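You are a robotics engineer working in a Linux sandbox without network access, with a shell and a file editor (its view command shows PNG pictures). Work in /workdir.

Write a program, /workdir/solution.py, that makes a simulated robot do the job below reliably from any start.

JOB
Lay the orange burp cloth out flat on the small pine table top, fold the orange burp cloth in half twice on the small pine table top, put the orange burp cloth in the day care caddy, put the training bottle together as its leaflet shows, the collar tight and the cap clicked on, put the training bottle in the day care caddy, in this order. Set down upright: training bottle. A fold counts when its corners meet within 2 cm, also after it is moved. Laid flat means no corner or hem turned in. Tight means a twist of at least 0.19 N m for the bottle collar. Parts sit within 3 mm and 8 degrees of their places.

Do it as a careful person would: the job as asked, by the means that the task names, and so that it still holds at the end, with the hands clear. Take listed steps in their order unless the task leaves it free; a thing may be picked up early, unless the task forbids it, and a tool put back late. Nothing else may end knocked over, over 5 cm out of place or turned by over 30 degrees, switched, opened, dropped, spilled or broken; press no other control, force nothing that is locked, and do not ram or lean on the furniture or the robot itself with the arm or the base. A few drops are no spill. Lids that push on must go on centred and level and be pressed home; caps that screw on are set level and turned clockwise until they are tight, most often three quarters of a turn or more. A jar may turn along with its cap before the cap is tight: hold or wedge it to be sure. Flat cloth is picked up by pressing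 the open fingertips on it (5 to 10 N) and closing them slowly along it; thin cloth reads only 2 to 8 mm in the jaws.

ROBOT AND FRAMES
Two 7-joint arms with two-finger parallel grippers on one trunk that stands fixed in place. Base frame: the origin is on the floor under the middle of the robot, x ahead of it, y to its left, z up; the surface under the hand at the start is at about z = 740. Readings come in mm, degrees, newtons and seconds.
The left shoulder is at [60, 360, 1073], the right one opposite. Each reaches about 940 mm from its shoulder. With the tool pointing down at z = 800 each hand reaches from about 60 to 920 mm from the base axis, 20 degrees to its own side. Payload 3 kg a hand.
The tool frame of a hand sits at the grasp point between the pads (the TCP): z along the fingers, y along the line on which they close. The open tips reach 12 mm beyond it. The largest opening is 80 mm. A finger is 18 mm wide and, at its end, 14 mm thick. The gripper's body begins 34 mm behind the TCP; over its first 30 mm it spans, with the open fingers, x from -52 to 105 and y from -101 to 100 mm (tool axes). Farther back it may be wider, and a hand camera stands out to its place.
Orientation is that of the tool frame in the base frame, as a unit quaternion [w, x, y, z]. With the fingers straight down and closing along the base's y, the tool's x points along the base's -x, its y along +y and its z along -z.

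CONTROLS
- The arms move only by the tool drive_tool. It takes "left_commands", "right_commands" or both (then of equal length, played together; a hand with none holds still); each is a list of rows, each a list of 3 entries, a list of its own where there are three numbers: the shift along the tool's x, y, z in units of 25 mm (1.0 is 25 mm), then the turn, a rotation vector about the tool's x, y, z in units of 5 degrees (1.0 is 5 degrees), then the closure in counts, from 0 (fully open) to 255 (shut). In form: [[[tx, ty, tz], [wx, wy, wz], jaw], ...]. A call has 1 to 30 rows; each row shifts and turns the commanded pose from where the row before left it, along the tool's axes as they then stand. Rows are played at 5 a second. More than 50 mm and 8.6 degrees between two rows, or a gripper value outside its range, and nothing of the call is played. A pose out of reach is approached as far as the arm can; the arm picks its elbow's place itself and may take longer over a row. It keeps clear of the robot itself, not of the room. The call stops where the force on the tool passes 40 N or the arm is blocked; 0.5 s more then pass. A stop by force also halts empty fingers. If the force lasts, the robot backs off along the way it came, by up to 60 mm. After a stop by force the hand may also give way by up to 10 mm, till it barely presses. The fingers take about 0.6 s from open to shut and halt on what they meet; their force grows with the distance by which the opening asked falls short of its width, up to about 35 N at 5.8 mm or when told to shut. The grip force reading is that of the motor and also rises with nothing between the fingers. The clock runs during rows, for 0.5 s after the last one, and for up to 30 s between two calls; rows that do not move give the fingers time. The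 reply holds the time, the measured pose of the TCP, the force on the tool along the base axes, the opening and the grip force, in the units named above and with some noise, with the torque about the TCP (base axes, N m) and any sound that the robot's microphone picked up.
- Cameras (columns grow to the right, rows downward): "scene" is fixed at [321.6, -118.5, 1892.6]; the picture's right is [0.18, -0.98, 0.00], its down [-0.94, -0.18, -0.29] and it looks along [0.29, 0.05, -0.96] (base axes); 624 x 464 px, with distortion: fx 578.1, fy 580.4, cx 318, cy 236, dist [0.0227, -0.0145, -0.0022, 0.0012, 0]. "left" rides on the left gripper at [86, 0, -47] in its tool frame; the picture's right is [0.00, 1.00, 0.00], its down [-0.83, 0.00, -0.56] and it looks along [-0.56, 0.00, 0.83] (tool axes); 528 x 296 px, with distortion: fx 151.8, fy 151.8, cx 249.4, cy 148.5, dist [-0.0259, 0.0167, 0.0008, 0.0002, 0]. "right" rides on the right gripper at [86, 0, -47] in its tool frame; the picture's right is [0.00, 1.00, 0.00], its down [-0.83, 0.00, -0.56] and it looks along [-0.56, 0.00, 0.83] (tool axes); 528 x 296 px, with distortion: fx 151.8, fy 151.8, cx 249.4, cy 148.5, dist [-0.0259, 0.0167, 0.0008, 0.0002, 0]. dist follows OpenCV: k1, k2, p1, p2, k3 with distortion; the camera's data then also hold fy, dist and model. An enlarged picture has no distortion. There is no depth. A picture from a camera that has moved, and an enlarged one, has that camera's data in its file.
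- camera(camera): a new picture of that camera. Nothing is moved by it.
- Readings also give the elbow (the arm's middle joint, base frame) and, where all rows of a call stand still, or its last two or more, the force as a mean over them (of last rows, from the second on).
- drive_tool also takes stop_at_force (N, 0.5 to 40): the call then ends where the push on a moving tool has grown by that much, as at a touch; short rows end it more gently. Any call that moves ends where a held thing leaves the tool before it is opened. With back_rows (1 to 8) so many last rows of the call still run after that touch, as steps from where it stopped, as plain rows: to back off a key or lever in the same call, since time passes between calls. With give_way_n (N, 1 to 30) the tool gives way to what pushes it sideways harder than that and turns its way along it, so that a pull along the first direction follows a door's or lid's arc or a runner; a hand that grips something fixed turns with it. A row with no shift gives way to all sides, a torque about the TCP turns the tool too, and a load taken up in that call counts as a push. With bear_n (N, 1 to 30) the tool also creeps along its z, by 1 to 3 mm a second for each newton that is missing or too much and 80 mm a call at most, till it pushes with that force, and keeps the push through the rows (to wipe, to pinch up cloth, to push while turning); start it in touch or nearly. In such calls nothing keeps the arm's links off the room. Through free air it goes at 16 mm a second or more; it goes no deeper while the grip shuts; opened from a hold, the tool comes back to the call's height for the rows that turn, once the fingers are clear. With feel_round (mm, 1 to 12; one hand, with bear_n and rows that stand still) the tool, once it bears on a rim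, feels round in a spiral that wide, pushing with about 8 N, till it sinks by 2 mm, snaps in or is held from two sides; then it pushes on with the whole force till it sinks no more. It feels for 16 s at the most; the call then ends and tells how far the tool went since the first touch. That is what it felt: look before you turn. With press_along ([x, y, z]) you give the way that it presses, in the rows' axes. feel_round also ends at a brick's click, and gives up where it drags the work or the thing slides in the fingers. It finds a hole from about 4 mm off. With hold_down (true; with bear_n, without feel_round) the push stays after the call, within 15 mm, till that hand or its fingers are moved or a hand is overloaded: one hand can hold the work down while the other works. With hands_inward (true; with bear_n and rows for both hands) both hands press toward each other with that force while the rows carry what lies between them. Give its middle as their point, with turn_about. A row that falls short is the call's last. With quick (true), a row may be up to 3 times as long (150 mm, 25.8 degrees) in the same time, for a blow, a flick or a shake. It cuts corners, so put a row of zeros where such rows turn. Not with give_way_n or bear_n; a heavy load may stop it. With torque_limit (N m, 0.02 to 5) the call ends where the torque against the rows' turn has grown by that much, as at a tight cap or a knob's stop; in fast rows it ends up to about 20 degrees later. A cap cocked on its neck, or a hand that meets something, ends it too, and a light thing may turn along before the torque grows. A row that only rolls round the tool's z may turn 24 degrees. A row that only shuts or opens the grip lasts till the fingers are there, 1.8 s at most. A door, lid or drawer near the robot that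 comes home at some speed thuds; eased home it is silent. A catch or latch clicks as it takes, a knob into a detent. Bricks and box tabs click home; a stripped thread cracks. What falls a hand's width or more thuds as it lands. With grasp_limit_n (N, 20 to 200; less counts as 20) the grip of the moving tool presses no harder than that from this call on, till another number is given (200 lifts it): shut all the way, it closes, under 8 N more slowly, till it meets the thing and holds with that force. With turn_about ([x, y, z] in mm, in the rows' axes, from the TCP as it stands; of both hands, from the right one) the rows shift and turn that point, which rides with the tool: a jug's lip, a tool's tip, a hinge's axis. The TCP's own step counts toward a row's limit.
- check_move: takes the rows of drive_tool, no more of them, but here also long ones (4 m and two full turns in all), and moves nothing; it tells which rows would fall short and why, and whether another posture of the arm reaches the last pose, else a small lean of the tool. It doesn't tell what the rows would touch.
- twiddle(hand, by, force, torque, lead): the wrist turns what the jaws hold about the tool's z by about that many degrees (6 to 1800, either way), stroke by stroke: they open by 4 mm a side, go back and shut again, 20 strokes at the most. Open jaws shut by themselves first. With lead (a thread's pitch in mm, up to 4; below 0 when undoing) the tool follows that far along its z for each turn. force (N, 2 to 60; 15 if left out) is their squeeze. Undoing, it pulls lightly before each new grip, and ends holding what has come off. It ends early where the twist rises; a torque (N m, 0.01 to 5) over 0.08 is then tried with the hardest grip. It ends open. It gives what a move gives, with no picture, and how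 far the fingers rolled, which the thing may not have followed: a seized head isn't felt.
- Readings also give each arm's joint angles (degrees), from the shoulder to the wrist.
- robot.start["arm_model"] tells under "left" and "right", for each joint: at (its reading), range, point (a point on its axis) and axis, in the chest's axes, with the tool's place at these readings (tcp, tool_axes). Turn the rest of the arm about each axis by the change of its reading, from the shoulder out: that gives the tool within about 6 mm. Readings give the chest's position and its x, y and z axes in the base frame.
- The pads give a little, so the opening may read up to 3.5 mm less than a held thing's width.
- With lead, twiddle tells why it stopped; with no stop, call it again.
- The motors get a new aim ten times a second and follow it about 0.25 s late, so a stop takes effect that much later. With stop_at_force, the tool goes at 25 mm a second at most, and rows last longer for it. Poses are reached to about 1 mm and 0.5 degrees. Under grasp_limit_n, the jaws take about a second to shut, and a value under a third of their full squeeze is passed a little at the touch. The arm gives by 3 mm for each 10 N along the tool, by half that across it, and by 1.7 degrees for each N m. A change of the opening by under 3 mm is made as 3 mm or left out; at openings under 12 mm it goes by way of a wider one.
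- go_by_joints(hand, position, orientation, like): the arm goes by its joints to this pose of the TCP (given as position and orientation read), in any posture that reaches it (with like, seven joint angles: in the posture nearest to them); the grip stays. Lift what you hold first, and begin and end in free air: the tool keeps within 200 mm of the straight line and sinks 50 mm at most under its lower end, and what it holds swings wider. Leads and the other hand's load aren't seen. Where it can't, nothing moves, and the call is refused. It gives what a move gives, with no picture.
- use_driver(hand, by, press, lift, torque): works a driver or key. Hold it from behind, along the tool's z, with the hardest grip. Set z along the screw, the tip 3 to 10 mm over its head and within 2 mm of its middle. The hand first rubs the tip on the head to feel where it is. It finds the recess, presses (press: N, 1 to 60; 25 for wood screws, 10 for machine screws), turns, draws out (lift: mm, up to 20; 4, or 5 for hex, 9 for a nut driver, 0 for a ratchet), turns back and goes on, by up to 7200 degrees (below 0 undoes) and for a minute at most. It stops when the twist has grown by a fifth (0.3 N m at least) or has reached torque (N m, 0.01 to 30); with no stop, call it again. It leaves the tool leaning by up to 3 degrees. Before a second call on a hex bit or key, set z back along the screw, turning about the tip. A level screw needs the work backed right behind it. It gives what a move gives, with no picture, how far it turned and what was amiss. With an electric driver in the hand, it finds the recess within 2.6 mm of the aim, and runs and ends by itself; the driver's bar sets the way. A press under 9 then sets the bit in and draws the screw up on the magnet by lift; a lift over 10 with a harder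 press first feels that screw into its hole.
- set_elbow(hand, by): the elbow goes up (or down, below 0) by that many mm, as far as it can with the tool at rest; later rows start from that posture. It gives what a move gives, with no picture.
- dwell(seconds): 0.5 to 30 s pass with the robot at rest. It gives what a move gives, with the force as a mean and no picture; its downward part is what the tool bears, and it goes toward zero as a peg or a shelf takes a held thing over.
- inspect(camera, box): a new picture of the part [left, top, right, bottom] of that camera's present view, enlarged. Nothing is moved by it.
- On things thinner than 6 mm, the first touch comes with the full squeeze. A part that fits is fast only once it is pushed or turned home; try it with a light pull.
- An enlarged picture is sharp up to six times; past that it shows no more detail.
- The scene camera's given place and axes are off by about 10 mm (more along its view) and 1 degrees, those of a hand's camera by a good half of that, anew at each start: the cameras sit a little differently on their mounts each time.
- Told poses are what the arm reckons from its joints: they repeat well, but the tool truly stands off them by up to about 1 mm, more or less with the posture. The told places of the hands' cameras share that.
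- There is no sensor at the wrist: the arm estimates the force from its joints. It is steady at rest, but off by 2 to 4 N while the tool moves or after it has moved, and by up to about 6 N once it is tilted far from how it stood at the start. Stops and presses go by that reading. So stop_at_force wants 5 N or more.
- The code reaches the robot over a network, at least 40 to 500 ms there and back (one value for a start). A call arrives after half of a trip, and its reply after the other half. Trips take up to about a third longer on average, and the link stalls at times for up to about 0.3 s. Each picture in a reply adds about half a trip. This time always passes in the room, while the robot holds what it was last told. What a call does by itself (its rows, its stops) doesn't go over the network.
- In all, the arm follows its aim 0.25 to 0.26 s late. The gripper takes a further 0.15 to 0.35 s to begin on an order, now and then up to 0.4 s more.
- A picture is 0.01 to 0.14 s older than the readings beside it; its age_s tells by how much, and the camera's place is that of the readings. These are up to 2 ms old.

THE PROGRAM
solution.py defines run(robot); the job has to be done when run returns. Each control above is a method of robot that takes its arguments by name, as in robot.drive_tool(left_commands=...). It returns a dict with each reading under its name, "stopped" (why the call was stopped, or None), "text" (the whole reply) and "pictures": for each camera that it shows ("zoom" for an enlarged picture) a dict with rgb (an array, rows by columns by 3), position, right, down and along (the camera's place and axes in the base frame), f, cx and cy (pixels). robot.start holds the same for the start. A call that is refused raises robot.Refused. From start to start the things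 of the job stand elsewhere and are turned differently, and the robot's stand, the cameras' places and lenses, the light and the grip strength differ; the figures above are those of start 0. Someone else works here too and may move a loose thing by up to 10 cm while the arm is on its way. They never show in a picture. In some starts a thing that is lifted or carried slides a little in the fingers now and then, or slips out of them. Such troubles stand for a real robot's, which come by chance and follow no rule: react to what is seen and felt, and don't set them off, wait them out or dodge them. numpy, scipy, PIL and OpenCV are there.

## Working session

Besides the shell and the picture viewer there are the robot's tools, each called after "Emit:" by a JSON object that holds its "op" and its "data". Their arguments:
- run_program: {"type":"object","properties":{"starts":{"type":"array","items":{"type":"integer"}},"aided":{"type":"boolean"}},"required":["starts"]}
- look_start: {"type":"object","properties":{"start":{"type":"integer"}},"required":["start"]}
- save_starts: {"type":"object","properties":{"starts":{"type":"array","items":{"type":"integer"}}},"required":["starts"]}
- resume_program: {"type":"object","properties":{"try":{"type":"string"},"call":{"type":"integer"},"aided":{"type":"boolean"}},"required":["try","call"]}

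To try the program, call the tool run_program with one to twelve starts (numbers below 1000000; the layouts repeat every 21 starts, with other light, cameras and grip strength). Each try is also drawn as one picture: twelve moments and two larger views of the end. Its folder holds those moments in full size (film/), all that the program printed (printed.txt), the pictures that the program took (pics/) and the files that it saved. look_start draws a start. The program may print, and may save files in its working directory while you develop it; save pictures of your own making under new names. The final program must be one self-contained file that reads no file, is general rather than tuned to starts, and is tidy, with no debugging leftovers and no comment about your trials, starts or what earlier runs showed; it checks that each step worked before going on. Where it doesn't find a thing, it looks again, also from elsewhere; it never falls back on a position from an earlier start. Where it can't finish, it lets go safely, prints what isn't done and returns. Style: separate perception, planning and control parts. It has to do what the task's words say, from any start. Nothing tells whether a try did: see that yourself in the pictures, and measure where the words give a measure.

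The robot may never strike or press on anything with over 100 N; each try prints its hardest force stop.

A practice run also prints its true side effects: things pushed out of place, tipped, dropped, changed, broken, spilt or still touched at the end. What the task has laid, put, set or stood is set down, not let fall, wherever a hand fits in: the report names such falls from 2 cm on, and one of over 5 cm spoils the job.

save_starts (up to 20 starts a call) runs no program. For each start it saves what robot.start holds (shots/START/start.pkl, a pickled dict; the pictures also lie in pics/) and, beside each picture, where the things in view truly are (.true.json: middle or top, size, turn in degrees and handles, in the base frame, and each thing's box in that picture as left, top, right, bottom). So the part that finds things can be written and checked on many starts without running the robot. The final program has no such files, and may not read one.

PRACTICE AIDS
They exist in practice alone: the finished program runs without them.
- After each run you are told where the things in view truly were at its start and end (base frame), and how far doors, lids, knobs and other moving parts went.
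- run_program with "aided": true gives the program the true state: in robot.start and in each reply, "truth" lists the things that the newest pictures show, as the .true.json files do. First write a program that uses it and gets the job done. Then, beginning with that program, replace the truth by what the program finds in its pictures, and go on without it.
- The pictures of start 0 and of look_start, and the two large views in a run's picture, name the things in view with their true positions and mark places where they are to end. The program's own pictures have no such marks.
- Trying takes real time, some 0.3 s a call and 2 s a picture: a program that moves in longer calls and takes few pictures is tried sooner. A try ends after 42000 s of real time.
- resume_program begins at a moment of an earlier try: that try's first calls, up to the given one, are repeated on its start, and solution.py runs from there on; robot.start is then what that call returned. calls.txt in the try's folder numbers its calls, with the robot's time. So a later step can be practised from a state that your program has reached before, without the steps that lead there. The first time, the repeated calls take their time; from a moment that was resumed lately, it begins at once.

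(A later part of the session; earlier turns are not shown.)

```bash
cd /workdir && cat src/40_things.py
```

```text
# ======================================================================================
# Perception: the things of the job
# ======================================================================================

TABLE_SIZE = np.array([720.0, 935.0])
CADDY_SIZE, CADDY_RIM_Z, CADDY_FLOOR_Z, CADDY_WALL = np.array([340.0, 210.0]), 800.0, 744.0, 4.0
LEAFLET_SIZE, LEAFLET_HEIGHT = np.array([192.0, 420.0]), 265.0
CLOTH_SIZE = np.array([272.0, 372.0])
CLOTH, CADDY, PAPER = Colour(-35, 25, 0.2), Colour(120, 22, 0.33, 0.8), Colour(112, 35, 0.18, 0.65)


@dataclass(frozen=True)
class Part:
    """A round part of the bottle. profile lists (radius, height) pairs; span is its farthest reach from its axis."""
    name: str
    colour: Colour
    profile: tuple
    span: float
    height: float


BOTTLE = Part("bottle", Colour(115, 30, 0.13, 0.42), ((32, 0), (32, 4), (28.8, 76), (20.7, 98)), 32, 98)
BAND = Part("name band", Colour(3, 25, 0.35), ((32.7, 0), (32.7, 18)), 33, 18)
RING = Part("handle ring", Colour(-141, 30, 0.25), ((30, 0), (30, 5)), 58, 34)
VENT = Part("air vent", Colour(130, 20, 0.6), ((16.5, 0), (20.5, 10), (20.5, 12), (11.5, 22)), 21, 22)
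NIPPLE = Part("nipple", Colour(-70, 18, 0.19), ((20.5, 0), (20.5, 2.5), (5.7, 34)), 21, 37)
COLLAR = Part("collar", Colour(75, 20, 0.55), ((26.2, 0), (26.2, 18), (22.4, 24)), 27, 24)
CAP = Part("cap", Colour(66, 25, 0.22, 0.62), ((25.5, 0), (25.5, 12), (17, 43)), 27, 43)
PARTS = (BOTTLE, BAND, RING, VENT, NIPPLE, COLLAR, CAP)


@dataclass
class Box:
    """A level rectangle."""
    centre: np.ndarray
    size: np.ndarray
    yaw: float = 0.0

    def point(self, along, across):
        """The point at these fractions, from -1 to 1, of the half size."""
        return self.centre + turned(np.stack(np.broadcast_arrays(along, across), -1) * self.size / 2, self.yaw)

    def distance(self, xy):
        """How far points lie outside the rectangle; below 0 inside it."""
        beyond = np.abs(turned(np.asarray(xy) - self.centre, -self.yaw)) - self.size / 2
        return np.linalg.norm(np.maximum(beyond, 0), axis=-1) + np.minimum(beyond.max(-1), 0)

    @property
    def corners(self):
        return self.point(np.array([-1, 1, 1, -1]), np.array([-1, -1, 1, 1]))

    @property
    def low(self):
        return self.corners.min(0)

    @property
    def high(self):
        return self.corners.max(0)


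def mean_of_seen(values, least, axis=-1):
    """The mean of the values that are not NaN; NaN where those are fewer than least."""
    seen = np.isfinite(values).sum(axis)
    return np.where(seen >= least, np.nansum(values, axis) / np.maximum(seen, 1), np.nan)


def top_view(views, images, grid, z=TABLE_Z):
    """The mean of the views' images over a grid; NaN where no view reaches."""
    return mean_of_seen(np.array([view.sample(image, grid.xy, z) for view, image in zip(views, images)]), 1, axis=0)


def blurred(view, image, xy, z, millimetres):
    sigma = millimetres * view.focal[0] / np.linalg.norm(view.centre - [*xy, z])
    return cv2.GaussianBlur(image.astype(np.float32), (0, 0), max(sigma, 0.3))


def edge_contrast(view, image, points, normals, z, margin, lowest=BEYOND_FINGERS):
    """The mean drop of image across an outline of points (..., n, 2) with outward normals."""
    contrast = (view.sample(image, points - margin * normals, z, lowest)
                - view.sample(image, points + margin * normals, z, lowest))
    return mean_of_seen(contrast, 0.6 * points.shape[-2])


def find_step(profile, positions):
    """Where a profile rises most steeply, and by how much."""
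    rise = np.nan_to_num(np.convolve(profile, [1, 1, 1, 0, -1, -1, -1], "same") / 3)
    rise[:3] = rise[-3:] = 0
    peak = rise.argmax()
    weights = np.maximum(rise - 0.5 * rise[peak], 0) * (np.abs(np.arange(len(rise)) - peak) < 4)
    return np.sum(weights * positions) / max(weights.sum(), 1e-9), rise[peak]


def find_table(views):
    """The pine top, from its front edge and its left edge."""
    grid = Grid((120, -520), (1000, 620), 2.0)
    wood = top_view(views, [view.wooden for view in views], grid)
    middle = np.abs(grid.xy[0, :, 1]) < 280
    front, front_step = find_step(mean_of_seen(wood[:, middle], 40), grid.xy[:, 0, 0])
    near = (grid.xy[:, 0, 0] > front + 10) & (grid.xy[:, 0, 0] < front + 380)
    left, left_step = find_step(-mean_of_seen(wood[near][:, grid.xy[0, :, 1] > 150], 40, axis=0),
                                grid.xy[0, grid.xy[0, :, 1] > 150, 1])
    if min(front_step, left_step) < 0.3:
        return None
    return Box(np.array([front, left]) + TABLE_SIZE * [0.5, -0.5], TABLE_SIZE)


def fit_box(views, images, start, outline, z, reach, swing):
    """Shifts and turns the rectangle start till the images drop along outline: (fractions, outward normals)."""
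    box, (fractions, normals) = start, outline
    for pitch, turn in ((8.0, 3.0), (2.0, 1.0), (0.7, 0.3)):
        grid, margin = Grid.around(box.centre, reach, pitch), max(pitch, 2.0)
        smooth = [blurred(view, image, box.centre, z, 0.6 * margin) for view, image in zip(views, images)]
        fits = []
        for yaw in box.yaw + np.arange(-swing, swing + turn / 2, turn):
            points = grid.xy[..., None, :] + turned(fractions * box.size / 2, yaw)
            scores = [edge_contrast(view, image, points, turned(normals, yaw), z, margin)
                      for view, image in zip(views, smooth)]
            fits.append((*grid.best(mean_of_seen(np.array(scores), (len(views) + 1) // 2, axis=0)), yaw))
        centre, score, yaw = max(fits, key=lambda fit: np.nan_to_num(fit[1]))
        box, reach, swing = Box(centre, box.size, yaw), 1.5 * pitch, turn
    return box if score > 0.2 else None


def sides(*spans):
    """The outline for fit_box from (outward normal, from, to) for each side that is to be used."""
    points = [np.array(normal) + np.outer(np.linspace(a, b, int(12 * (b - a)) + 2), np.abs(normal[::-1]))
              for normal, a, b in spans]
    return np.concatenate(points), np.concatenate([np.tile(s[0], (len(p), 1)) for s, p in zip(spans, points)])


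def find_caddy(views, table):
    images = [view.likeness(CADDY) for view in views]
    grid = Grid(table.low, table.high, 5.0)
    filled = ndimage.uniform_filter(np.nan_to_num(top_view(views, images, grid, CADDY_RIM_Z)), CADDY_SIZE // 5,
                                    mode="constant")
    start = Box(grid.best(np.where(grid.xy[..., 1] < table.centre[1] - 100, filled, 0))[0], CADDY_SIZE)
    outline = sides(((0, 1), -0.8, 0.8), ((0, -1), -0.8, 0.8), ((1, 0), -0.7, 0.7), ((-1, 0), -0.7, 0.7))
    return fit_box(views, images, start, outline, CADDY_RIM_Z, 56.0, 24.0)


def find_leaflet(views, table):
    """The footprint of the standing leaflet, from its lower front edge."""
    start = Box(table.centre + [200.0, 0.0], LEAFLET_SIZE)
    outline = sides(((-1, 0), -0.98, 0.98), ((0, 1), -0.95, -0.8), ((0, -1), -0.95, -0.8))
    return fit_box(views, [view.likeness(PAPER) for view in views], start, outline, TABLE_Z, 160.0, 21.0)


def outline_match(view, image, part, places, base_z, margin, lowest=BEYOND_FINGERS):
    """How well image draws the outline of a part that stands at base_z, for each of its places (..., 2)."""
    radii, heights = np.array(part.profile, float).T
    drop = view.centre[2] - base_z
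    gains = drop / np.maximum(drop - heights, 1.0)
    normals = heading(np.arange(0.0, 360.0, 15.0)).T
    offsets = places - view.centre[:2]
    outermost = (gains * ((offsets @ normals.T)[..., None] + radii)).argmax(-1)
    rim = view.centre[:2] + gains[outermost, None] * (offsets[..., None, :] + radii[outermost, None] * normals)
    return edge_contrast(view, image, rim, normals, base_z, margin, lowest)


def find_part(views, part, low, high, base_z=TABLE_Z, lowest=BEYOND_FINGERS):
    """The place of an upright part's axis between the corners low and high, and how well its outline fits there."""
    images = [view.likeness(part.colour) for view in views]
    grid = Grid(low, high, 4.0)
    for margin in (4.0, 1.5):
        middle = grid.xy.mean((0, 1))
        scores = [outline_match(view, blurred(view, image, middle, base_z, 0.6 * margin), part, grid.xy, base_z,
                                margin, lowest) for view, image in zip(views, images)]
        place, score = grid.best(mean_of_seen(np.array(scores), (len(views) + 1) // 2, axis=0))
        grid = Grid.around(place, 5.0, 0.25)
    return place, np.nan_to_num(score)


def find_handles(views, place, base_z=TABLE_Z):
    """The direction of the ring's handles, as a bearing."""
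    angles, scores = np.arange(0.0, 180.0, 2.0), []
    for view in views:
        image = blurred(view, view.likeness(RING.colour), place, base_z, 1.5)
        scores += [view.sample(image, place + radius * heading(angles).T, base_z + height)
                   for radius, height in ((36, 4), (-36, 4), (42, 6), (-42, 6))]
    return angles[np.nan_to_num(scores).sum(0).argmax()]


@dataclass
class Cloth:
    """The cloth as seen from above. Its corners run near right, far right, far left, near left."""
    outline: np.ndarray
    area: float
    box: Box
    corners: np.ndarray


def find_cloth(view, centre, half, z=TABLE_Z + 3):
    """The cloth, if all of it is in view within half of centre."""
    grid = Grid.around(centre, half, 1.0)
    likeness = view.sample(view.likeness(CLOTH), grid.xy, z)
    mask = cv2.morphologyEx((np.nan_to_num(likeness) > 0.5).astype(np.uint8), cv2.MORPH_OPEN, np.ones((3, 3)))
    mask = cv2.morphologyEx(mask, cv2.MORPH_CLOSE, cv2.getStructuringElement(cv2.MORPH_ELLIPSE, (13, 13)))
    contours = cv2.findContours(mask, cv2.RETR_EXTERNAL, cv2.CHAIN_APPROX_NONE)[0]
    contour = max(contours, key=cv2.contourArea, default=None)
    if contour is None or cv2.contourArea(contour) < 0.1 * CLOTH_SIZE.prod():
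        return None
    unseen = ndimage.binary_dilation(np.isnan(likeness), iterations=3, border_value=1)
    if unseen[contour[:, 0, 1], contour[:, 0, 0]].any():
        return None
    outline = grid.locate(contour)
    middle, size, angle = cv2.minAreaRect(outline.astype(np.float32))
    yaw = wrap(angle, period=90.0)
    box = Box(np.array(middle), np.array(size if abs(wrap(angle - yaw, period=180.0)) < 45 else size[::-1]), yaw)
    return Cloth(outline, cv2.contourArea(contour), box, find_corners(outline))


def find_corners(outline):
    """The ends of the longest diagonal and the points farthest from it on either side."""
    hull = cv2.convexHull(outline.astype(np.float32))[:, 0].astype(float)
    lengths = np.linalg.norm(hull[:, None] - hull, axis=2)
    first, second = hull[list(np.unravel_index(lengths.argmax(), lengths.shape))]
    aside = (hull - first) @ turned(second - first, 90.0)
    corners = np.array([first, hull[aside.argmin()], second, hull[aside.argmax()]])
    offsets = corners - corners.mean(0)
    return np.roll(corners, -np.argmin([abs(wrap(bearing(o) + 126.0)) for o in offsets]), axis=0)
```

```bash
cd /workdir && cat src/50_planning.py src/60_station.py
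```

```text
# ======================================================================================
# Planning
# ======================================================================================

NEAREST, FARTHEST, YAW_RANGE = 225.0, 700.0, 157.0
SAFE_Z = 1090.0
REST = {LEFT: pose((400, 380), SAFE_Z, -90), RIGHT: pose((420, -320), SAFE_Z, 90)}


@dataclass(frozen=True)
class Grip:
    """How a part is held: the TCP's height over its base, its width there, and the openings before and in the hold."""
    height: float
    width: float
    opening: float
    closed: float = 0.0


GRIPS = {BOTTLE: Grip(86, 41.5, 66), BAND: Grip(23, 64, 80), RING: Grip(13.5, 59, 78), VENT: Grip(27, 22, 42),
         NIPPLE: Grip(17, 27, 48, closed=27), COLLAR: Grip(22, 52.5, 72), CAP: Grip(28, 46, 66)}


def stretch(hand, hand_pose):
    """The distance from the shoulder to the wrist."""
    along = tool_axes(hand_pose)[:, 2]
    flange = hand_pose[:3] - 207 * along - SHOULDER[hand]
    return np.linalg.norm(flange - 88 * unit(flange - (flange @ along) * along))


def in_reach(hand, *poses, nearest=NEAREST):
    return all(nearest <= stretch(hand, p) <= FARTHEST and abs(p[3] - middle_yaw(hand, p)) <= YAW_RANGE + 0.1
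               for p in poses)


def within_yaw_range(hand, hand_pose):
    middle = middle_yaw(hand, hand_pose)
    return pose(hand_pose, hand_pose[2], np.clip(hand_pose[3], middle - YAW_RANGE, middle + YAW_RANGE), hand_pose[4:])


def leaned_into_reach(hand, *poses):
    """The poses with the least common lean, toward or away from the shoulder, that brings them within reach."""
    outward = unit(np.mean(poses, axis=0)[:2] - SHOULDER[hand][:2])
    poses = [within_yaw_range(hand, p) for p in poses]
    for lean in sorted(range(-24, 25, 2), key=abs):
        leaned = [p + np.r_[0, 0, 0, 0, lean * outward] for p in poses]
        if in_reach(hand, *leaned):
            return leaned
    return poses


def between(start, goal, step=25.0, turn=10.0):
    """Poses along the straight way from start to goal, without start."""
    change = goal - start
    count = int(np.ceil(max(np.linalg.norm(change[:3]) / step, (abs(change[3]) + np.hypot(*change[4:])) / turn, 1)))
    return [start + change * i / count for i in range(1, count + 1)]


def hand_boxes(opening, load=None):
    """The hand, and the part that it holds, as boxes in the tool's axes: (low corner, high corner)."""
    half = opening / 2
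    boxes = [((-9, -half - 14, -12), (9, half + 14, TIP)), ((-11, -half - 34, -34), (11, half + 34, -12)),
             ((-32, -101, -100), (32, 101, -34)), ((-52, -45, -100), (110, 45, -34)), ((-60, -60, -300), (60, 60, -100))]
    if load:
        boxes.append(((-load.span, -load.span, GRIPS[load].height - load.height),
                      (load.span, load.span, GRIPS[load].height)))
    return np.array(boxes, float)


def clearance(points, poses, boxes):
    """The least distance between the obstacle points and the hand's boxes at any of the poses."""
    least = np.inf
    for hand_pose in poses:
        near = points[np.linalg.norm(points[:, :2] - hand_pose[:2], axis=1) < 220]
        local = ((near - hand_pose[:3]) @ tool_axes(hand_pose))[:, None]
        gaps = np.maximum(np.maximum(boxes[:, 0] - local, local - boxes[:, 1]), 0)
        least = min(least, np.linalg.norm(gaps, axis=2).min(initial=np.inf))
    return least


@dataclass
class Scene:
    """Where things are. places holds the parts that stand on the table, handles the bearing of the ring's handles."""
    table: Box
    caddy: Box
    leaflet: Box
    places: dict
    handles: float = 0.0
    stack_top: float = TABLE_Z + BOTTLE.height

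    @property
    def front(self):
        return self.table.low[0]

    def obstacles(self, without=()):
        """Points on everything that a hand could run into."""
        line = np.linspace(-1, 1, 23)
        rim = np.concatenate([self.caddy.point(a, b) for a, b in ((line, 1), (line, -1), (1, line), (-1, line))])
        layers = [(rim, CADDY_RIM_Z), (rim, TABLE_Z + 30)]
        layers += [(self.leaflet.point(depth, line), TABLE_Z + LEAFLET_HEIGHT * (1 - abs(depth)))
                   for depth in np.linspace(-1, 0.4, 15)]
        next_door = np.c_[self.table.centre[0] + line * TABLE_SIZE[0] / 2, np.full(len(line), self.table.high[1])]
        layers += [(next_door + [0, aside], TABLE_Z + 36) for aside in (35, 70, 105)]
        layers += [(next_door[14:] + [0, 125], TABLE_Z + height) for height in range(60, 280, 40)]
        circle = heading(np.arange(0.0, 360.0, 20.0)).T
        for part, place in self.places.items():
            if part in without:
                continue
            layers += [(place + radius * circle, TABLE_Z + height) for radius, height in part.profile]
            if part is BOTTLE:
                layers += [(place + 30 * circle, z) for z in np.linspace(TABLE_Z + 20, self.stack_top, 6)]
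            if part is RING:
                layers += [(place + np.outer([-radius, radius], heading(self.handles)), TABLE_Z + height)
                           for radius, height in ((42, 6), (55, 16), (58, 34))]
        return np.concatenate([np.c_[xy, np.full(len(xy), z)] for xy, z in layers])


def plan_route(scene, start, goal, boxes, without=()):
    """Waypoints up, across and down: as low as is clear, if need be by way of the lane before the leaflet."""
    points, lane = scene.obstacles(without), scene.leaflet.low[0] - 130
    lowest = max(start[2], goal[2])
    for z in [*np.arange(lowest, SAFE_Z, 20.0), max(lowest, SAFE_Z)]:
        first, last = (pose(p, z, p[3], p[4:]) for p in (start, goal))
        detour = [shifted(p, dx=min(0.0, lane - p[0])) for p in (first, last)]
        for way in ([first, last], [first, *detour, last]):
            if clearance(points, [p for a, b in zip(way, way[1:]) for p in between(a, b)], boxes) > 10:
                return [*way, goal]
    return [first, last, goal]


def gripping(place, z, yaw, pitch):
    """A pose whose wrist leans about the jaw axis only, so that an upright part stays upright at any yaw."""
    return pose(place, z, yaw, pitch * heading(yaw))


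def plan_grasp(scene, hand, part, place, near_yaw, pitches=(0, 7, -7, 14, -14, 20, -20), handles=None):
    """The pose in which to take a part from place, or to leave it there, and its clearance; None if out of reach."""
    points, boxes = scene.obstacles([part]), hand_boxes(GRIPS[part].opening)
    z, options = TABLE_Z + GRIPS[part].height, []
    for pitch in pitches:
        for yaw in middle_yaw(hand, place) + np.arange(-150.0, 151.0, 10.0):
            grasp = gripping(place, z + 0.15 * abs(pitch), yaw, pitch)
            askew = 0.0 if handles is None else abs(wrap(yaw - handles, period=180.0))
            if askew <= 35 and in_reach(hand, grasp, shifted(grasp, dz=100), nearest=190.0):
                room = clearance(points, [grasp, shifted(grasp, dz=40)], boxes)
                cost = -min(room, 8) * 3 - min(room, 25) + abs(pitch) + 0.02 * abs(yaw - near_yaw) + 0.1 * askew
                options.append((cost, grasp, room))
        if options and pitch == 0 and min(options, key=lambda option: option[0])[2] > 8:
            break
    return min(options, key=lambda option: option[0])[1:] if options else None


def plan_flat_cloth(scene):
    """Where the cloth is to lie flat: square to the table, between the caddy, the leaflet and the front edge."""
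    x = min(max(540.0, scene.front + 170), scene.leaflet.low[0] - CLOTH_SIZE[0] / 2 - 30)
    return Box(np.array([x, scene.caddy.high[1] + 42 + CLOTH_SIZE[1] / 2]), CLOTH_SIZE)


def cloth_zone_gap(scene, part, places):
    """How far a part at these places stays clear of all that the cloth and the hands sweep while folding."""
    flat = plan_flat_cloth(scene)
    low, high = np.array([scene.front - 100, flat.low[1]]), flat.high + 14
    return Box((low + high) / 2, high - low).distance(places) - (90.0 if part is BOTTLE else part.span + 4)


def free_places(scene, part):
    """Places on the left half of the table with the room that a part would have there."""
    grid = Grid(scene.table.low + [45, 420], scene.table.high - [100, 40], 10.0)
    places = grid.xy.reshape(-1, 2)
    room = scene.leaflet.distance(places) - 110
    for other, place in scene.places.items():
        if other is not part:
            room = np.minimum(room, np.linalg.norm(places - place, axis=1) - other.span - part.span
                              - (30 if BOTTLE in (part, other) else 0))
    distance = np.linalg.norm(places - SHOULDER[LEFT][:2], axis=1)
    easy = (distance > 315) & (distance < 760)
    return places[easy], room[easy]


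def plan_parking(scene, part, keep_cloth_zone=True):
    """A free place for a part, near to where it stands."""
    places, room = free_places(scene, part)
    if keep_cloth_zone:
        room = np.where(cloth_zone_gap(scene, part, places) > 5, room, -np.inf)
    way = np.linalg.norm(places - scene.places[part], axis=1)
    best = np.argmax(np.minimum(room, 40) - 0.04 * way)
    if room[best] < 5:
        raise Trouble(f"there is no room to set the {part.name} aside")
    return places[best]


def plan_bench(scene):
    """Where the bottle is put together: clear of everything and within easy reach of both hands."""
    places, room = free_places(scene, BOTTLE)
    wanted = np.array([max(scene.front + 110, 460.0), 0.0])
    return places[np.argmax(np.minimum(room, 70) - 0.2 * np.linalg.norm(places - wanted, axis=1))]


# ======================================================================================
# The job: looking around and moving about
# ======================================================================================

class Station:
    """The robot at its table, with what it knows of the scene."""

    def __init__(self, robot):
        self.arms = Arms(robot)
        self.eyes = Eyes(robot, self.arms)
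        self.scene = None
        self.load = {LEFT: None, RIGHT: None}

    def travel(self, hand, goal, opening=None, step=40.0):
        load = self.load[hand]
        widest = max(self.arms.opening(hand), opening or 0.0)
        route = plan_route(self.scene, self.arms.pose(hand), goal, hand_boxes(widest, load), [load])
        if opening is not None:
            self.arms.move(hand, route[0])
            self.arms.asked_opening[hand] = opening
        self.arms.move(hand, *route, step=step)

    def rest(self, *hands):
        for hand in hands:
            if np.linalg.norm(self.arms.pose(hand) - REST[hand]) > 10:
                self.travel(hand, REST[hand])

    def look_down(self, hand, camera_xy, distance, yaw, tilt, *window):
        """A view from straight over camera_xy, or from as near to that as the arm reaches."""
        goal = within_yaw_range(hand, camera_over([*camera_xy, TABLE_Z], distance, yaw, tilt))
        outward = unit(goal[:2] - SHOULDER[hand][:2])
        while not NEAREST <= stretch(hand, goal) <= FARTHEST - 10:
            goal[:2] += 10 * outward * (1 if stretch(hand, goal) < NEAREST else -1)
        self.travel(hand, within_yaw_range(hand, goal), FULL_OPENING)
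        return self.eyes.look(hand, *window)

    def calibrate(self):
        """Learns both hand cameras; returns the views taken for that."""
        hands, pictures = {LEFT: 210.0, RIGHT: -190.0}, {LEFT: [], RIGHT: []}
        self.arms.move_together({hand: [pose(self.arms.pose(hand), SAFE_Z)] for hand in hands})
        for yaw, tilt in ((0, 22), (-55, 22), (0, 0), (55, 22)):
            self.arms.move_together({hand: [camera_over([470.0, y, TABLE_Z], 390.0, yaw, tilt)]
                                     for hand, y in hands.items()}, rest=1)
            for hand in hands:
                pictures[hand].append(self.eyes.picture(hand))
        return [view for hand in hands for view in self.eyes.calibrate(hand, pictures[hand])]

    def survey(self):
        views = self.calibrate()
        self.arms.move(LEFT, REST[LEFT])
        table = self.search("table", find_table, views, [(540, -100), (400, 0)], 390.0, 15.0)
        x, y = max(table.low[0] + 130, 440.0), table.centre[1]
        leaflet = self.search("leaflet", lambda seen: find_leaflet(seen[-1:], table), [],
                              [(x, y), (x + 60, y + 60), (x, y - 80)], 390.0, 0.0)
        self.scene = Scene(table, Box(table.centre, np.zeros(2)), leaflet, {})
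        self.locate_caddy()
        self.rest(RIGHT)
        self.locate_parts(PARTS)

    def search(self, name, finder, views, lookouts, distance, tilt):
        """Runs finder on the views at hand, then with more that the right hand takes from high up."""
        for lookout in [None] * bool(views) + lookouts:
            if lookout is not None:
                self.arms.try_move({RIGHT: [camera_over([*lookout, TABLE_Z], distance, 0.0, tilt)]}, rest=1)
                views = views + [self.eyes.look(RIGHT)]
            found = finder(views)
            if found is not None:
                return found
        raise Trouble(f"the {name} was not found")

    def locate_caddy(self):
        table = self.scene.table
        for along, across in ((200, 170), (140, 260), (260, 240)):
            view = self.look_down(RIGHT, np.maximum(table.low + [along, across], [480, -420]), 390.0, 0.0, 22.0)
            caddy = find_caddy([view], table)
            if caddy is not None:
                self.scene.caddy = caddy
                return
        raise Trouble("the caddy was not found")

    def locate_parts(self, parts):
        """Finds upright parts on the table with the left hand's camera, from more sides while one is missing."""
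        table, missing = self.scene.table, list(parts)
        low, high = table.low + [0, 250], table.high + [-60, 10]
        for lookouts in (((170, -170), (340, -170)), ((120, -20), (400, -40)), ((150, -400), (300, -380))):
            views = [self.look_down(LEFT, (table.low[0] + along, table.high[1] + across), 400.0, -90.0, 20.0,
                                    (table.low[0] + along, table.high[1] + across - 40), np.array([280, 210]))
                     for along, across in lookouts]
            for part in list(missing):
                place, score = find_part(views, part, low, high)
                if score > 0.25:
                    self.scene.places[part] = place
                    missing.remove(part)
                    if part is RING:
                        self.scene.handles = find_handles(views, place)
            if not missing:
                return
        raise Trouble(f"the {missing[0].name} was not found standing on the table")

    def touch_down(self, hand, lowest, force=5.0, step=1.5):
        """Lowers a hand till it touches something or its TCP is at lowest; returns whether it touched."""
        here = self.arms.pose(hand)
        goal = pose(here, lowest, here[3], here[4:])
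        return self.arms.try_move({hand: [goal]}, step=step, stop_at_force=force) is not None

    def lift(self, hands, by, step=30.0):
        """Takes the push off slowly, then goes straight up."""
        poses = {hand: self.arms.pose(hand) for hand in hands}
        self.arms.try_move({hand: [shifted(p, dz=10)] for hand, p in poses.items()}, step=5.0)
        self.arms.try_move({hand: [shifted(p, dz=by)] for hand, p in poses.items()}, step=step)
```

```bash
cd /workdir && cat src/80_bottle.py src/90_run.py dev/wrap.py dev/devlib.py
```

```text
# ======================================================================================
# The job: the bottle
# ======================================================================================

SEAT_Z = {BAND: 744.0, RING: 818.0, VENT: 828.0, NIPPLE: 840.0, COLLAR: 826.0, CAP: 844.0}
RELEASE_Z = {BAND: 782.5, RING: 817.5, VENT: 828.0, NIPPLE: 841.0, COLLAR: 830.0, CAP: 848.0}
WHOLE_PICTURE = 2.0


class Dropped(Trouble):
    """A part is no longer in the hand."""


class BottleWork:
    """Moves the bottle's parts with the left hand, puts them together, and packs the bottle with the right."""

    def __init__(self, station):
        self.station, self.arms, self.eyes, self.scene = station, station.arms, station.eyes, station.scene
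        self.fitted = []

    # ---------------------------------------------------------------- taking and leaving parts

    def hover_over(self, part, pitches):
        """Brings the open hand over a part, looks again till the part is where it was thought; returns the grasp."""
        for _ in range(5):
            place = self.scene.places[part]
            plan = plan_grasp(self.scene, LEFT, part, place, self.arms.pose(LEFT)[3], pitches,
                              self.scene.handles if part is RING else None)
            if plan is None or plan[1] < 1:
                raise Trouble(f"the {part.name} cannot be reached")
            grasp = plan[0]
            self.station.travel(LEFT, shifted(grasp, dz=100), GRIPS[part].opening)
            view = self.eyes.look(LEFT, place, 62.0, (TABLE_Z, TABLE_Z + part.height))
            seen, score = find_part([view], part, place - 20, place + 21)
            if score < 0.3:
                self.station.locate_parts([part])
                continue
            self.scene.places[part], swung = seen, 0.0
            if part is RING:
                handles = find_handles([view], seen)
                swung, self.scene.handles = abs(wrap(handles - self.scene.handles, period=180.0)), handles
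            if np.linalg.norm(seen - place) < 8 and swung < 12:
                return pose(seen, grasp[2], grasp[3], grasp[4:])
        raise Trouble(f"the {part.name} could not be pinned down")

    def take(self, part, pitches=(0, 7, -7, 14, -14, 20, -20)):
        """Picks a part off the table; returns the pose in which it was gripped."""
        grip = GRIPS[part]
        for _ in range(3):
            grasp = self.hover_over(part, pitches)
            above = max(TABLE_Z + part.height + TIP + 4 - grasp[2], 10.0)
            self.arms.move(LEFT, shifted(grasp, dz=above), step=25.0, tolerance=1.5)
            self.station.touch_down(LEFT, grasp[2], force=9.0, step=5.0)
            if self.arms.pose(LEFT)[2] < grasp[2] + 2.5:
                self.arms.set_opening([LEFT], grip.closed, rows=3, grasp_limit_n=20)
                if abs(self.arms.opening(LEFT) - grip.width) < 4:
                    self.station.load[LEFT] = part
                    self.arms.move(LEFT, shifted(grasp, dz=14), step=7.0)
                    return grasp
            self.arms.set_opening([LEFT], grip.opening)
            self.station.lift([LEFT], 100)
        raise Trouble(f"the {part.name} could not be gripped")

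    def offset_in_hand(self, view, part):
        """How far the held part seems to sit from its place between the fingers; raises Dropped if it is gone."""
        here, grip = self.arms.pose(LEFT), GRIPS[part]
        seen, score = find_part([view], part, here[:2] - 24, here[:2] + 25, here[2] - grip.height, WHOLE_PICTURE)
        squeezed = grip.closed or self.arms.opening(LEFT) > 0.6 * grip.width
        if not squeezed or (grip.closed and score < 0.1):
            self.station.load[LEFT] = None
            raise Dropped(f"the {part.name} slipped out of the hand")
        return np.linalg.norm(seen - here[:2]) if score > 0.1 else np.inf

    def set_down(self, part, place, pitch, handles=None):
        """Stands the held part on the table; handles is their bearing less the hand's yaw."""
        plan = plan_grasp(self.scene, LEFT, part, place, self.arms.pose(LEFT)[3], [pitch])
        if plan is None:
            raise Trouble(f"there is no way to set the {part.name} down")
        self.station.travel(LEFT, shifted(plan[0], dz=16), step=25.0)
        self.station.touch_down(LEFT, plan[0][2] + 0.3, force=6.0, step=2.5)
        self.arms.set_opening([LEFT], GRIPS[part].opening)
        self.station.load[LEFT] = None
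        self.scene.places[part] = place
        if handles is not None:
            self.scene.handles = plan[0][3] + handles
        self.station.lift([LEFT], 100)

    def shift(self, part, choose_place):
        """Moves a part to the place that choose_place gives, and sees that it stands there."""
        for _ in range(3):
            grasp = self.take(part)
            place = choose_place()
            try:
                self.set_down(part, place, grasp[4:] @ heading(grasp[3]),
                              self.scene.handles - grasp[3] if part is RING else None)
            except Dropped:
                pass
            view = self.eyes.look(LEFT, place, 62.0, (TABLE_Z, TABLE_Z + part.height))
            seen, score = find_part([view], part, place - 20, place + 21)
            if score > 0.3:
                self.scene.places[part] = seen
                return
            self.station.locate_parts([part])
        raise Trouble(f"the {part.name} could not be moved")

    def clear_cloth_zone(self):
        for part in sorted(PARTS, key=lambda p: -p.height):
            if cloth_zone_gap(self.scene, part, self.scene.places[part]) < 0:
                self.shift(part, lambda: plan_parking(self.scene, part))
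        self.station.rest(LEFT)

    # ---------------------------------------------------------------- putting the bottle together

    def bottle_axis(self, view, near):
        """Where the bottle stands, by the parts on it that show best; None if it is not near that place."""
        marks = [(part, SEAT_Z[part]) for part in (BAND, RING) if part in self.fitted] or [(BOTTLE, TABLE_Z)]
        fits = [find_part([view], part, near - 20, near + 21, z) for part, z in marks]
        places = [place for place, score in fits if score > 0.2]
        return np.mean(places, axis=0) if places else None

    def look_at_bottle(self):
        place = self.scene.places[BOTTLE]
        return self.eyes.look(LEFT, place, 45.0, (TABLE_Z, self.arms.pose(LEFT)[2]))

    def bring_over_bottle(self, part, yaw):
        """Carries the held part over the bottle; returns the pose there, or None if the part sits badly."""
        z = self.scene.stack_top + 22 + GRIPS[part].height
        for _ in range(3):
            place = self.scene.places[BOTTLE]
            self.station.travel(LEFT, pose(place, z, yaw), step=30.0)
            view = self.look_at_bottle()
            if self.offset_in_hand(view, part) > 2.5:
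                return None
            axis = self.bottle_axis(view, place)
            if axis is None:
                raise Trouble("the bottle is not where it was")
            self.scene.places[BOTTLE] = axis
            if np.linalg.norm(axis - place) < 6:
                return pose(axis, z, yaw)
        return None

    def lower_onto_bottle(self, part, over):
        """Lowers the held part to its seat; returns whether it got there."""
        z = RELEASE_Z[part] + GRIPS[part].height
        self.arms.move(LEFT, shifted(over, dz=-16), step=8.0, tolerance=1.0)
        self.station.touch_down(LEFT, z + 6, force=7.0, step=4.0)
        self.station.touch_down(LEFT, z, force=6.0, step=1.5)
        return self.arms.pose(LEFT)[2] < z + 2.5

    def sits_right(self, part):
        """Whether a part that was let go sits on the bottle's axis at the height of its seat."""
        here = self.arms.pose(LEFT)
        self.station.travel(LEFT, pose(self.scene.places[BOTTLE], self.scene.stack_top + 70, here[3]))
        view = self.look_at_bottle()
        axis = self.bottle_axis(view, self.scene.places[BOTTLE])
        if axis is None:
            return False
        self.scene.places[BOTTLE] = axis
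        seen, score = find_part([view], part, axis - 12, axis + 13, SEAT_Z[part])
        return score > 0.2 and np.linalg.norm(seen - axis) < 3.0

    def fit(self, part):
        """Takes a part from the table and puts it on the bottle."""
        grip = GRIPS[part]
        for _ in range(5):
            try:
                if plan_grasp(self.scene, LEFT, part, self.scene.places[part], 0.0, [0]) is None:
                    self.shift(part, lambda: plan_parking(self.scene, part, keep_cloth_zone=False))
                grasp = self.take(part, [0])
                handles = self.scene.handles - grasp[3] if part is RING else None
                middle = middle_yaw(LEFT, self.scene.places[BOTTLE])
                over = self.bring_over_bottle(part, middle + (150.0 if part is COLLAR else 0.0))
                if over is not None and self.lower_onto_bottle(part, over):
                    break
                self.station.lift([LEFT], max(10.0, self.scene.stack_top + 22 + grip.height - self.arms.pose(LEFT)[2]))
                self.set_down(part, self.scene.places[part], 0.0, handles)
            except Dropped:
                self.station.locate_parts([part])
        else:
            raise Trouble(f"the {part.name} could not be put on the bottle")
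        del self.scene.places[part]
        self.station.load[LEFT] = None
        if part is COLLAR:
            self.screw_collar_tight()
        else:
            self.arms.set_opening([LEFT], min(grip.opening, grip.width + 16))
        self.scene.stack_top = max(self.scene.stack_top, SEAT_Z[part] + part.height)
        self.station.lift([LEFT], self.scene.stack_top + 30 - self.arms.pose(LEFT)[2])
        if part is CAP:
            self.press_cap_home()
        if not self.sits_right(part):
            raise Trouble(f"the {part.name} does not sit right on the bottle")
        self.fitted.append(part)

    def roll(self, degrees, per_row, **options):
        """Turns the left hand clockwise, seen from above; returns how far it went and why it stopped."""
        start, rows = self.arms.pose(LEFT)[3], int(np.ceil(abs(degrees) / per_row))
        row = ((0, 0, 0), (0, 0, degrees / rows), self.arms.asked_opening[LEFT])
        stopped = self.arms.drive({LEFT: [row] * rows}, **options)
        return start - self.arms.pose(LEFT)[3], stopped

    def screw_collar_tight(self):
        """Runs the held collar down, then twists it by its boss, pressing the bottle to the table, till it stalls."""
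        start = self.arms.pose(LEFT)
        self.arms.hold([LEFT], 3, bear_n=10)
        self.roll(300.0, 12.0, bear_n=10)
        stalls = 0
        for _ in range(6):
            self.arms.try_move({LEFT: [shifted(self.arms.pose(LEFT), dz=1)]})
            self.arms.set_opening([LEFT], 58.0)
            here = self.arms.pose(LEFT)
            self.arms.move(LEFT, pose(here, 874.0, here[3]), step=10.0)
            self.roll(here[3] - start[3], 22.0)
            self.arms.asked_opening[LEFT] = 50.0
            self.arms.move(LEFT, pose(here, 874.0, start[3]), pose(here, 863.0, start[3]), step=5.0)
            self.arms.hold([LEFT], 3, bear_n=6)
            self.arms.set_opening([LEFT], 0.0, rows=2, grasp_limit_n=200)
            self.arms.hold([LEFT], 5, bear_n=30)
            gone, stopped = self.roll(300.0, 2.0, bear_n=30, torque_limit=0.3)
            stalls = stalls + 1 if stopped and "torque" in stopped else 0
            if stalls >= 2 and gone < 20:
                self.arms.set_opening([LEFT], 54.0, grasp_limit_n=20)
                self.scene.places[BOTTLE] = self.arms.pose(LEFT)[:2]
                return
        raise Trouble("the collar did not come tight")

    def press_cap_home(self):
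        """Presses on the cap with the shut fingertips till it clicks."""
        home = SEAT_Z[CAP] + CAP.height + TIP
        here = self.arms.pose(LEFT)
        self.arms.set_opening([LEFT], 0.0)
        self.arms.move(LEFT, pose(here, home + 14, here[3]), step=8.0)
        for force in (8, 18, 30, 30):
            self.arms.hold([LEFT], 5, bear_n=force)
        clicked = self.arms.pose(LEFT)[2] < home + 2
        self.station.lift([LEFT], 50)
        if not clicked:
            raise Trouble("the cap did not click on")

    def assemble(self):
        self.station.rest(RIGHT)
        self.shift(BOTTLE, lambda: plan_bench(self.scene))
        for part in PARTS[1:]:
            self.fit(part)

    # ---------------------------------------------------------------- packing it

    def pack(self):
        raise Trouble("not written")


def run(robot):
    station = Station(robot)
    station.survey()
"""dev wrapper: logging, truth checks, step selection"""
from devlib import *
import cv2,traceback
K=build(); globals().update({k:v for k,v in K.__dict__.items() if not k.startswith('__')})
NM=dict(zip(PARTS,['training bottle','name band','handle ring','air vent','bottle nipple','bottle collar','travel cap']))
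R=None
def fmt(a):
    if isinstance(a,np.ndarray): return np.array2string(a,precision=1,suppress_small=True).replace('\n','')
    if isinstance(a,(float,np.floating)): return '%.2f'%a
    if isinstance(a,(tuple,list)): return '('+' '.join(map(fmt,a))+')'
    if isinstance(a,Part): return a.name
    if isinstance(a,Box): return 'Box%s%s%.1f'%(fmt(a.centre),fmt(a.size),a.yaw)
    if isinstance(a,Cloth): return 'Cloth %.2f %s %s'%(a.area/CLOTH_SIZE.prod(),fmt(a.box),a.corners.round().astype(int).tolist())
    if isinstance(a,(str,int,bool,np.bool_)) or a is None: return str(a)
    return '.'
def log(*a):
    t=' '.join(map(fmt,a)); print('#',t,file=R.f,flush=True); print(R.n,t,file=open('steps.log','a'))
def trace(owner,name,after=None,enter=False):
    fn=getattr(owner,name)
    def w(*a,**k):
        if enter: log('>',name,*a)
        try: r=fn(*a,**k)
        except Trouble as e: log('!',name,*a,str(e)); raise
        log(name,*a,'->',r,*([after(r,*a,**k)] if after else [])); return r
    setattr(owner,name,w)
def true_part(p):
    t=R.truth.get(NM[p]); return t and (np.array(t['centre'][:2]),t['foot_top_z'][0],t['tilt'])
def part_err(r,views,p,lo,hi,z=740,*_):
    t=true_part(p); return t and ('z',z,'err',r[0]-t[0],'tz',t[1],'tilt',t[2])
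def setup(robot):
    global R
    R=Proxy(robot)
    trace(K,'find_part',part_err)
    for n in('find_table','find_caddy','find_leaflet','find_cloth','plan_grasp','plan_parking','plan_bench'): trace(K,n)
    for c in (BottleWork,getattr(K,'ClothWork',None)):
        for n in list(vars(c)) if c else []:
            if not n.startswith('_') and callable(getattr(c,n)) and n not in('look_at_bottle',): trace(c,n)
    return R
def keep(st,tag):
    pickle.dump(dict(cal=st.eyes.calibration,scene=st.scene.__dict__|{'places':{p.name:v for p,v in st.scene.places.items()},**{k:getattr(st.scene,k).__dict__ for k in('table','caddy','leaflet')}},asked=st.arms.asked_opening,n=R.n),open(f'state_{tag}.pk','wb')); log('KEEP',tag,R.n)
def restore(st,f):
    d=pickle.load(open(f,'rb')); s=d['scene']; st.eyes.calibration=d['cal']; st.arms.asked_opening=d['asked']
    st.scene=Scene(**{**s,'places':{p:s['places'][p.name] for p in PARTS if p.name in s['places']},**{k:Box(**s[k]) for k in('table','caddy','leaflet')}})
"""dev helpers: build the sources into a module, logging proxy"""
import glob,types,sys,pickle,os,builtins,time,json
import numpy as np
np.set_printoptions(precision=1,suppress=True,linewidth=220)
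def source(): return ''.join(open(f).read() for f in sorted(glob.glob('/workdir/src/*.py')))
def build(src=None):
    src=src or source()
    m=types.ModuleType('core'); sys.modules['core']=m
    import linecache; linecache.cache['core.py']=(len(src),None,src.splitlines(True),'core.py')
    exec(compile(src,'core.py','exec'),m.__dict__); return m
class Proxy:
    def __init__(s,robot):
        s.r=robot; s.start=robot.start; s.Refused=robot.Refused; s.truth={}; s.n=0; s.last=robot.start; s.note(robot.start); s.f=open('calls.log','a')
    def note(s,r):
        for t in r.get('truth') or []: s.truth[t['name']]=t
    def __getattr__(s,name):
        fn=getattr(s.r,name)
        def call(**k):
            r=fn(**k); s.n+=1; s.note(r)
            if name!='check_move': s.last=r
            hs=[h for h in('left','right') if h+'_commands' in k and h+'_position' in r]
            extra=[l[:80] for l in r['text'].split('\n') if not l.startswith(('left_','right_','time','chest','stops so far'))] if name=='drive_tool' else ''
            print(s.n,r.get('time'),name,{a:b for a,b in k.items() if not a.endswith('commands')} or '',*[f"{h[0]}[{len(k[h+'_commands'])}] {r[h+'_position']} F{r[h+'_force']} Tz{r[h+'_ft_torque'][2]} w{r[h+'_width']} g{r[h+'_grasp_force']}" for h in hs],extra or '',file=s.f,flush=True)
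            return r
        return call
```

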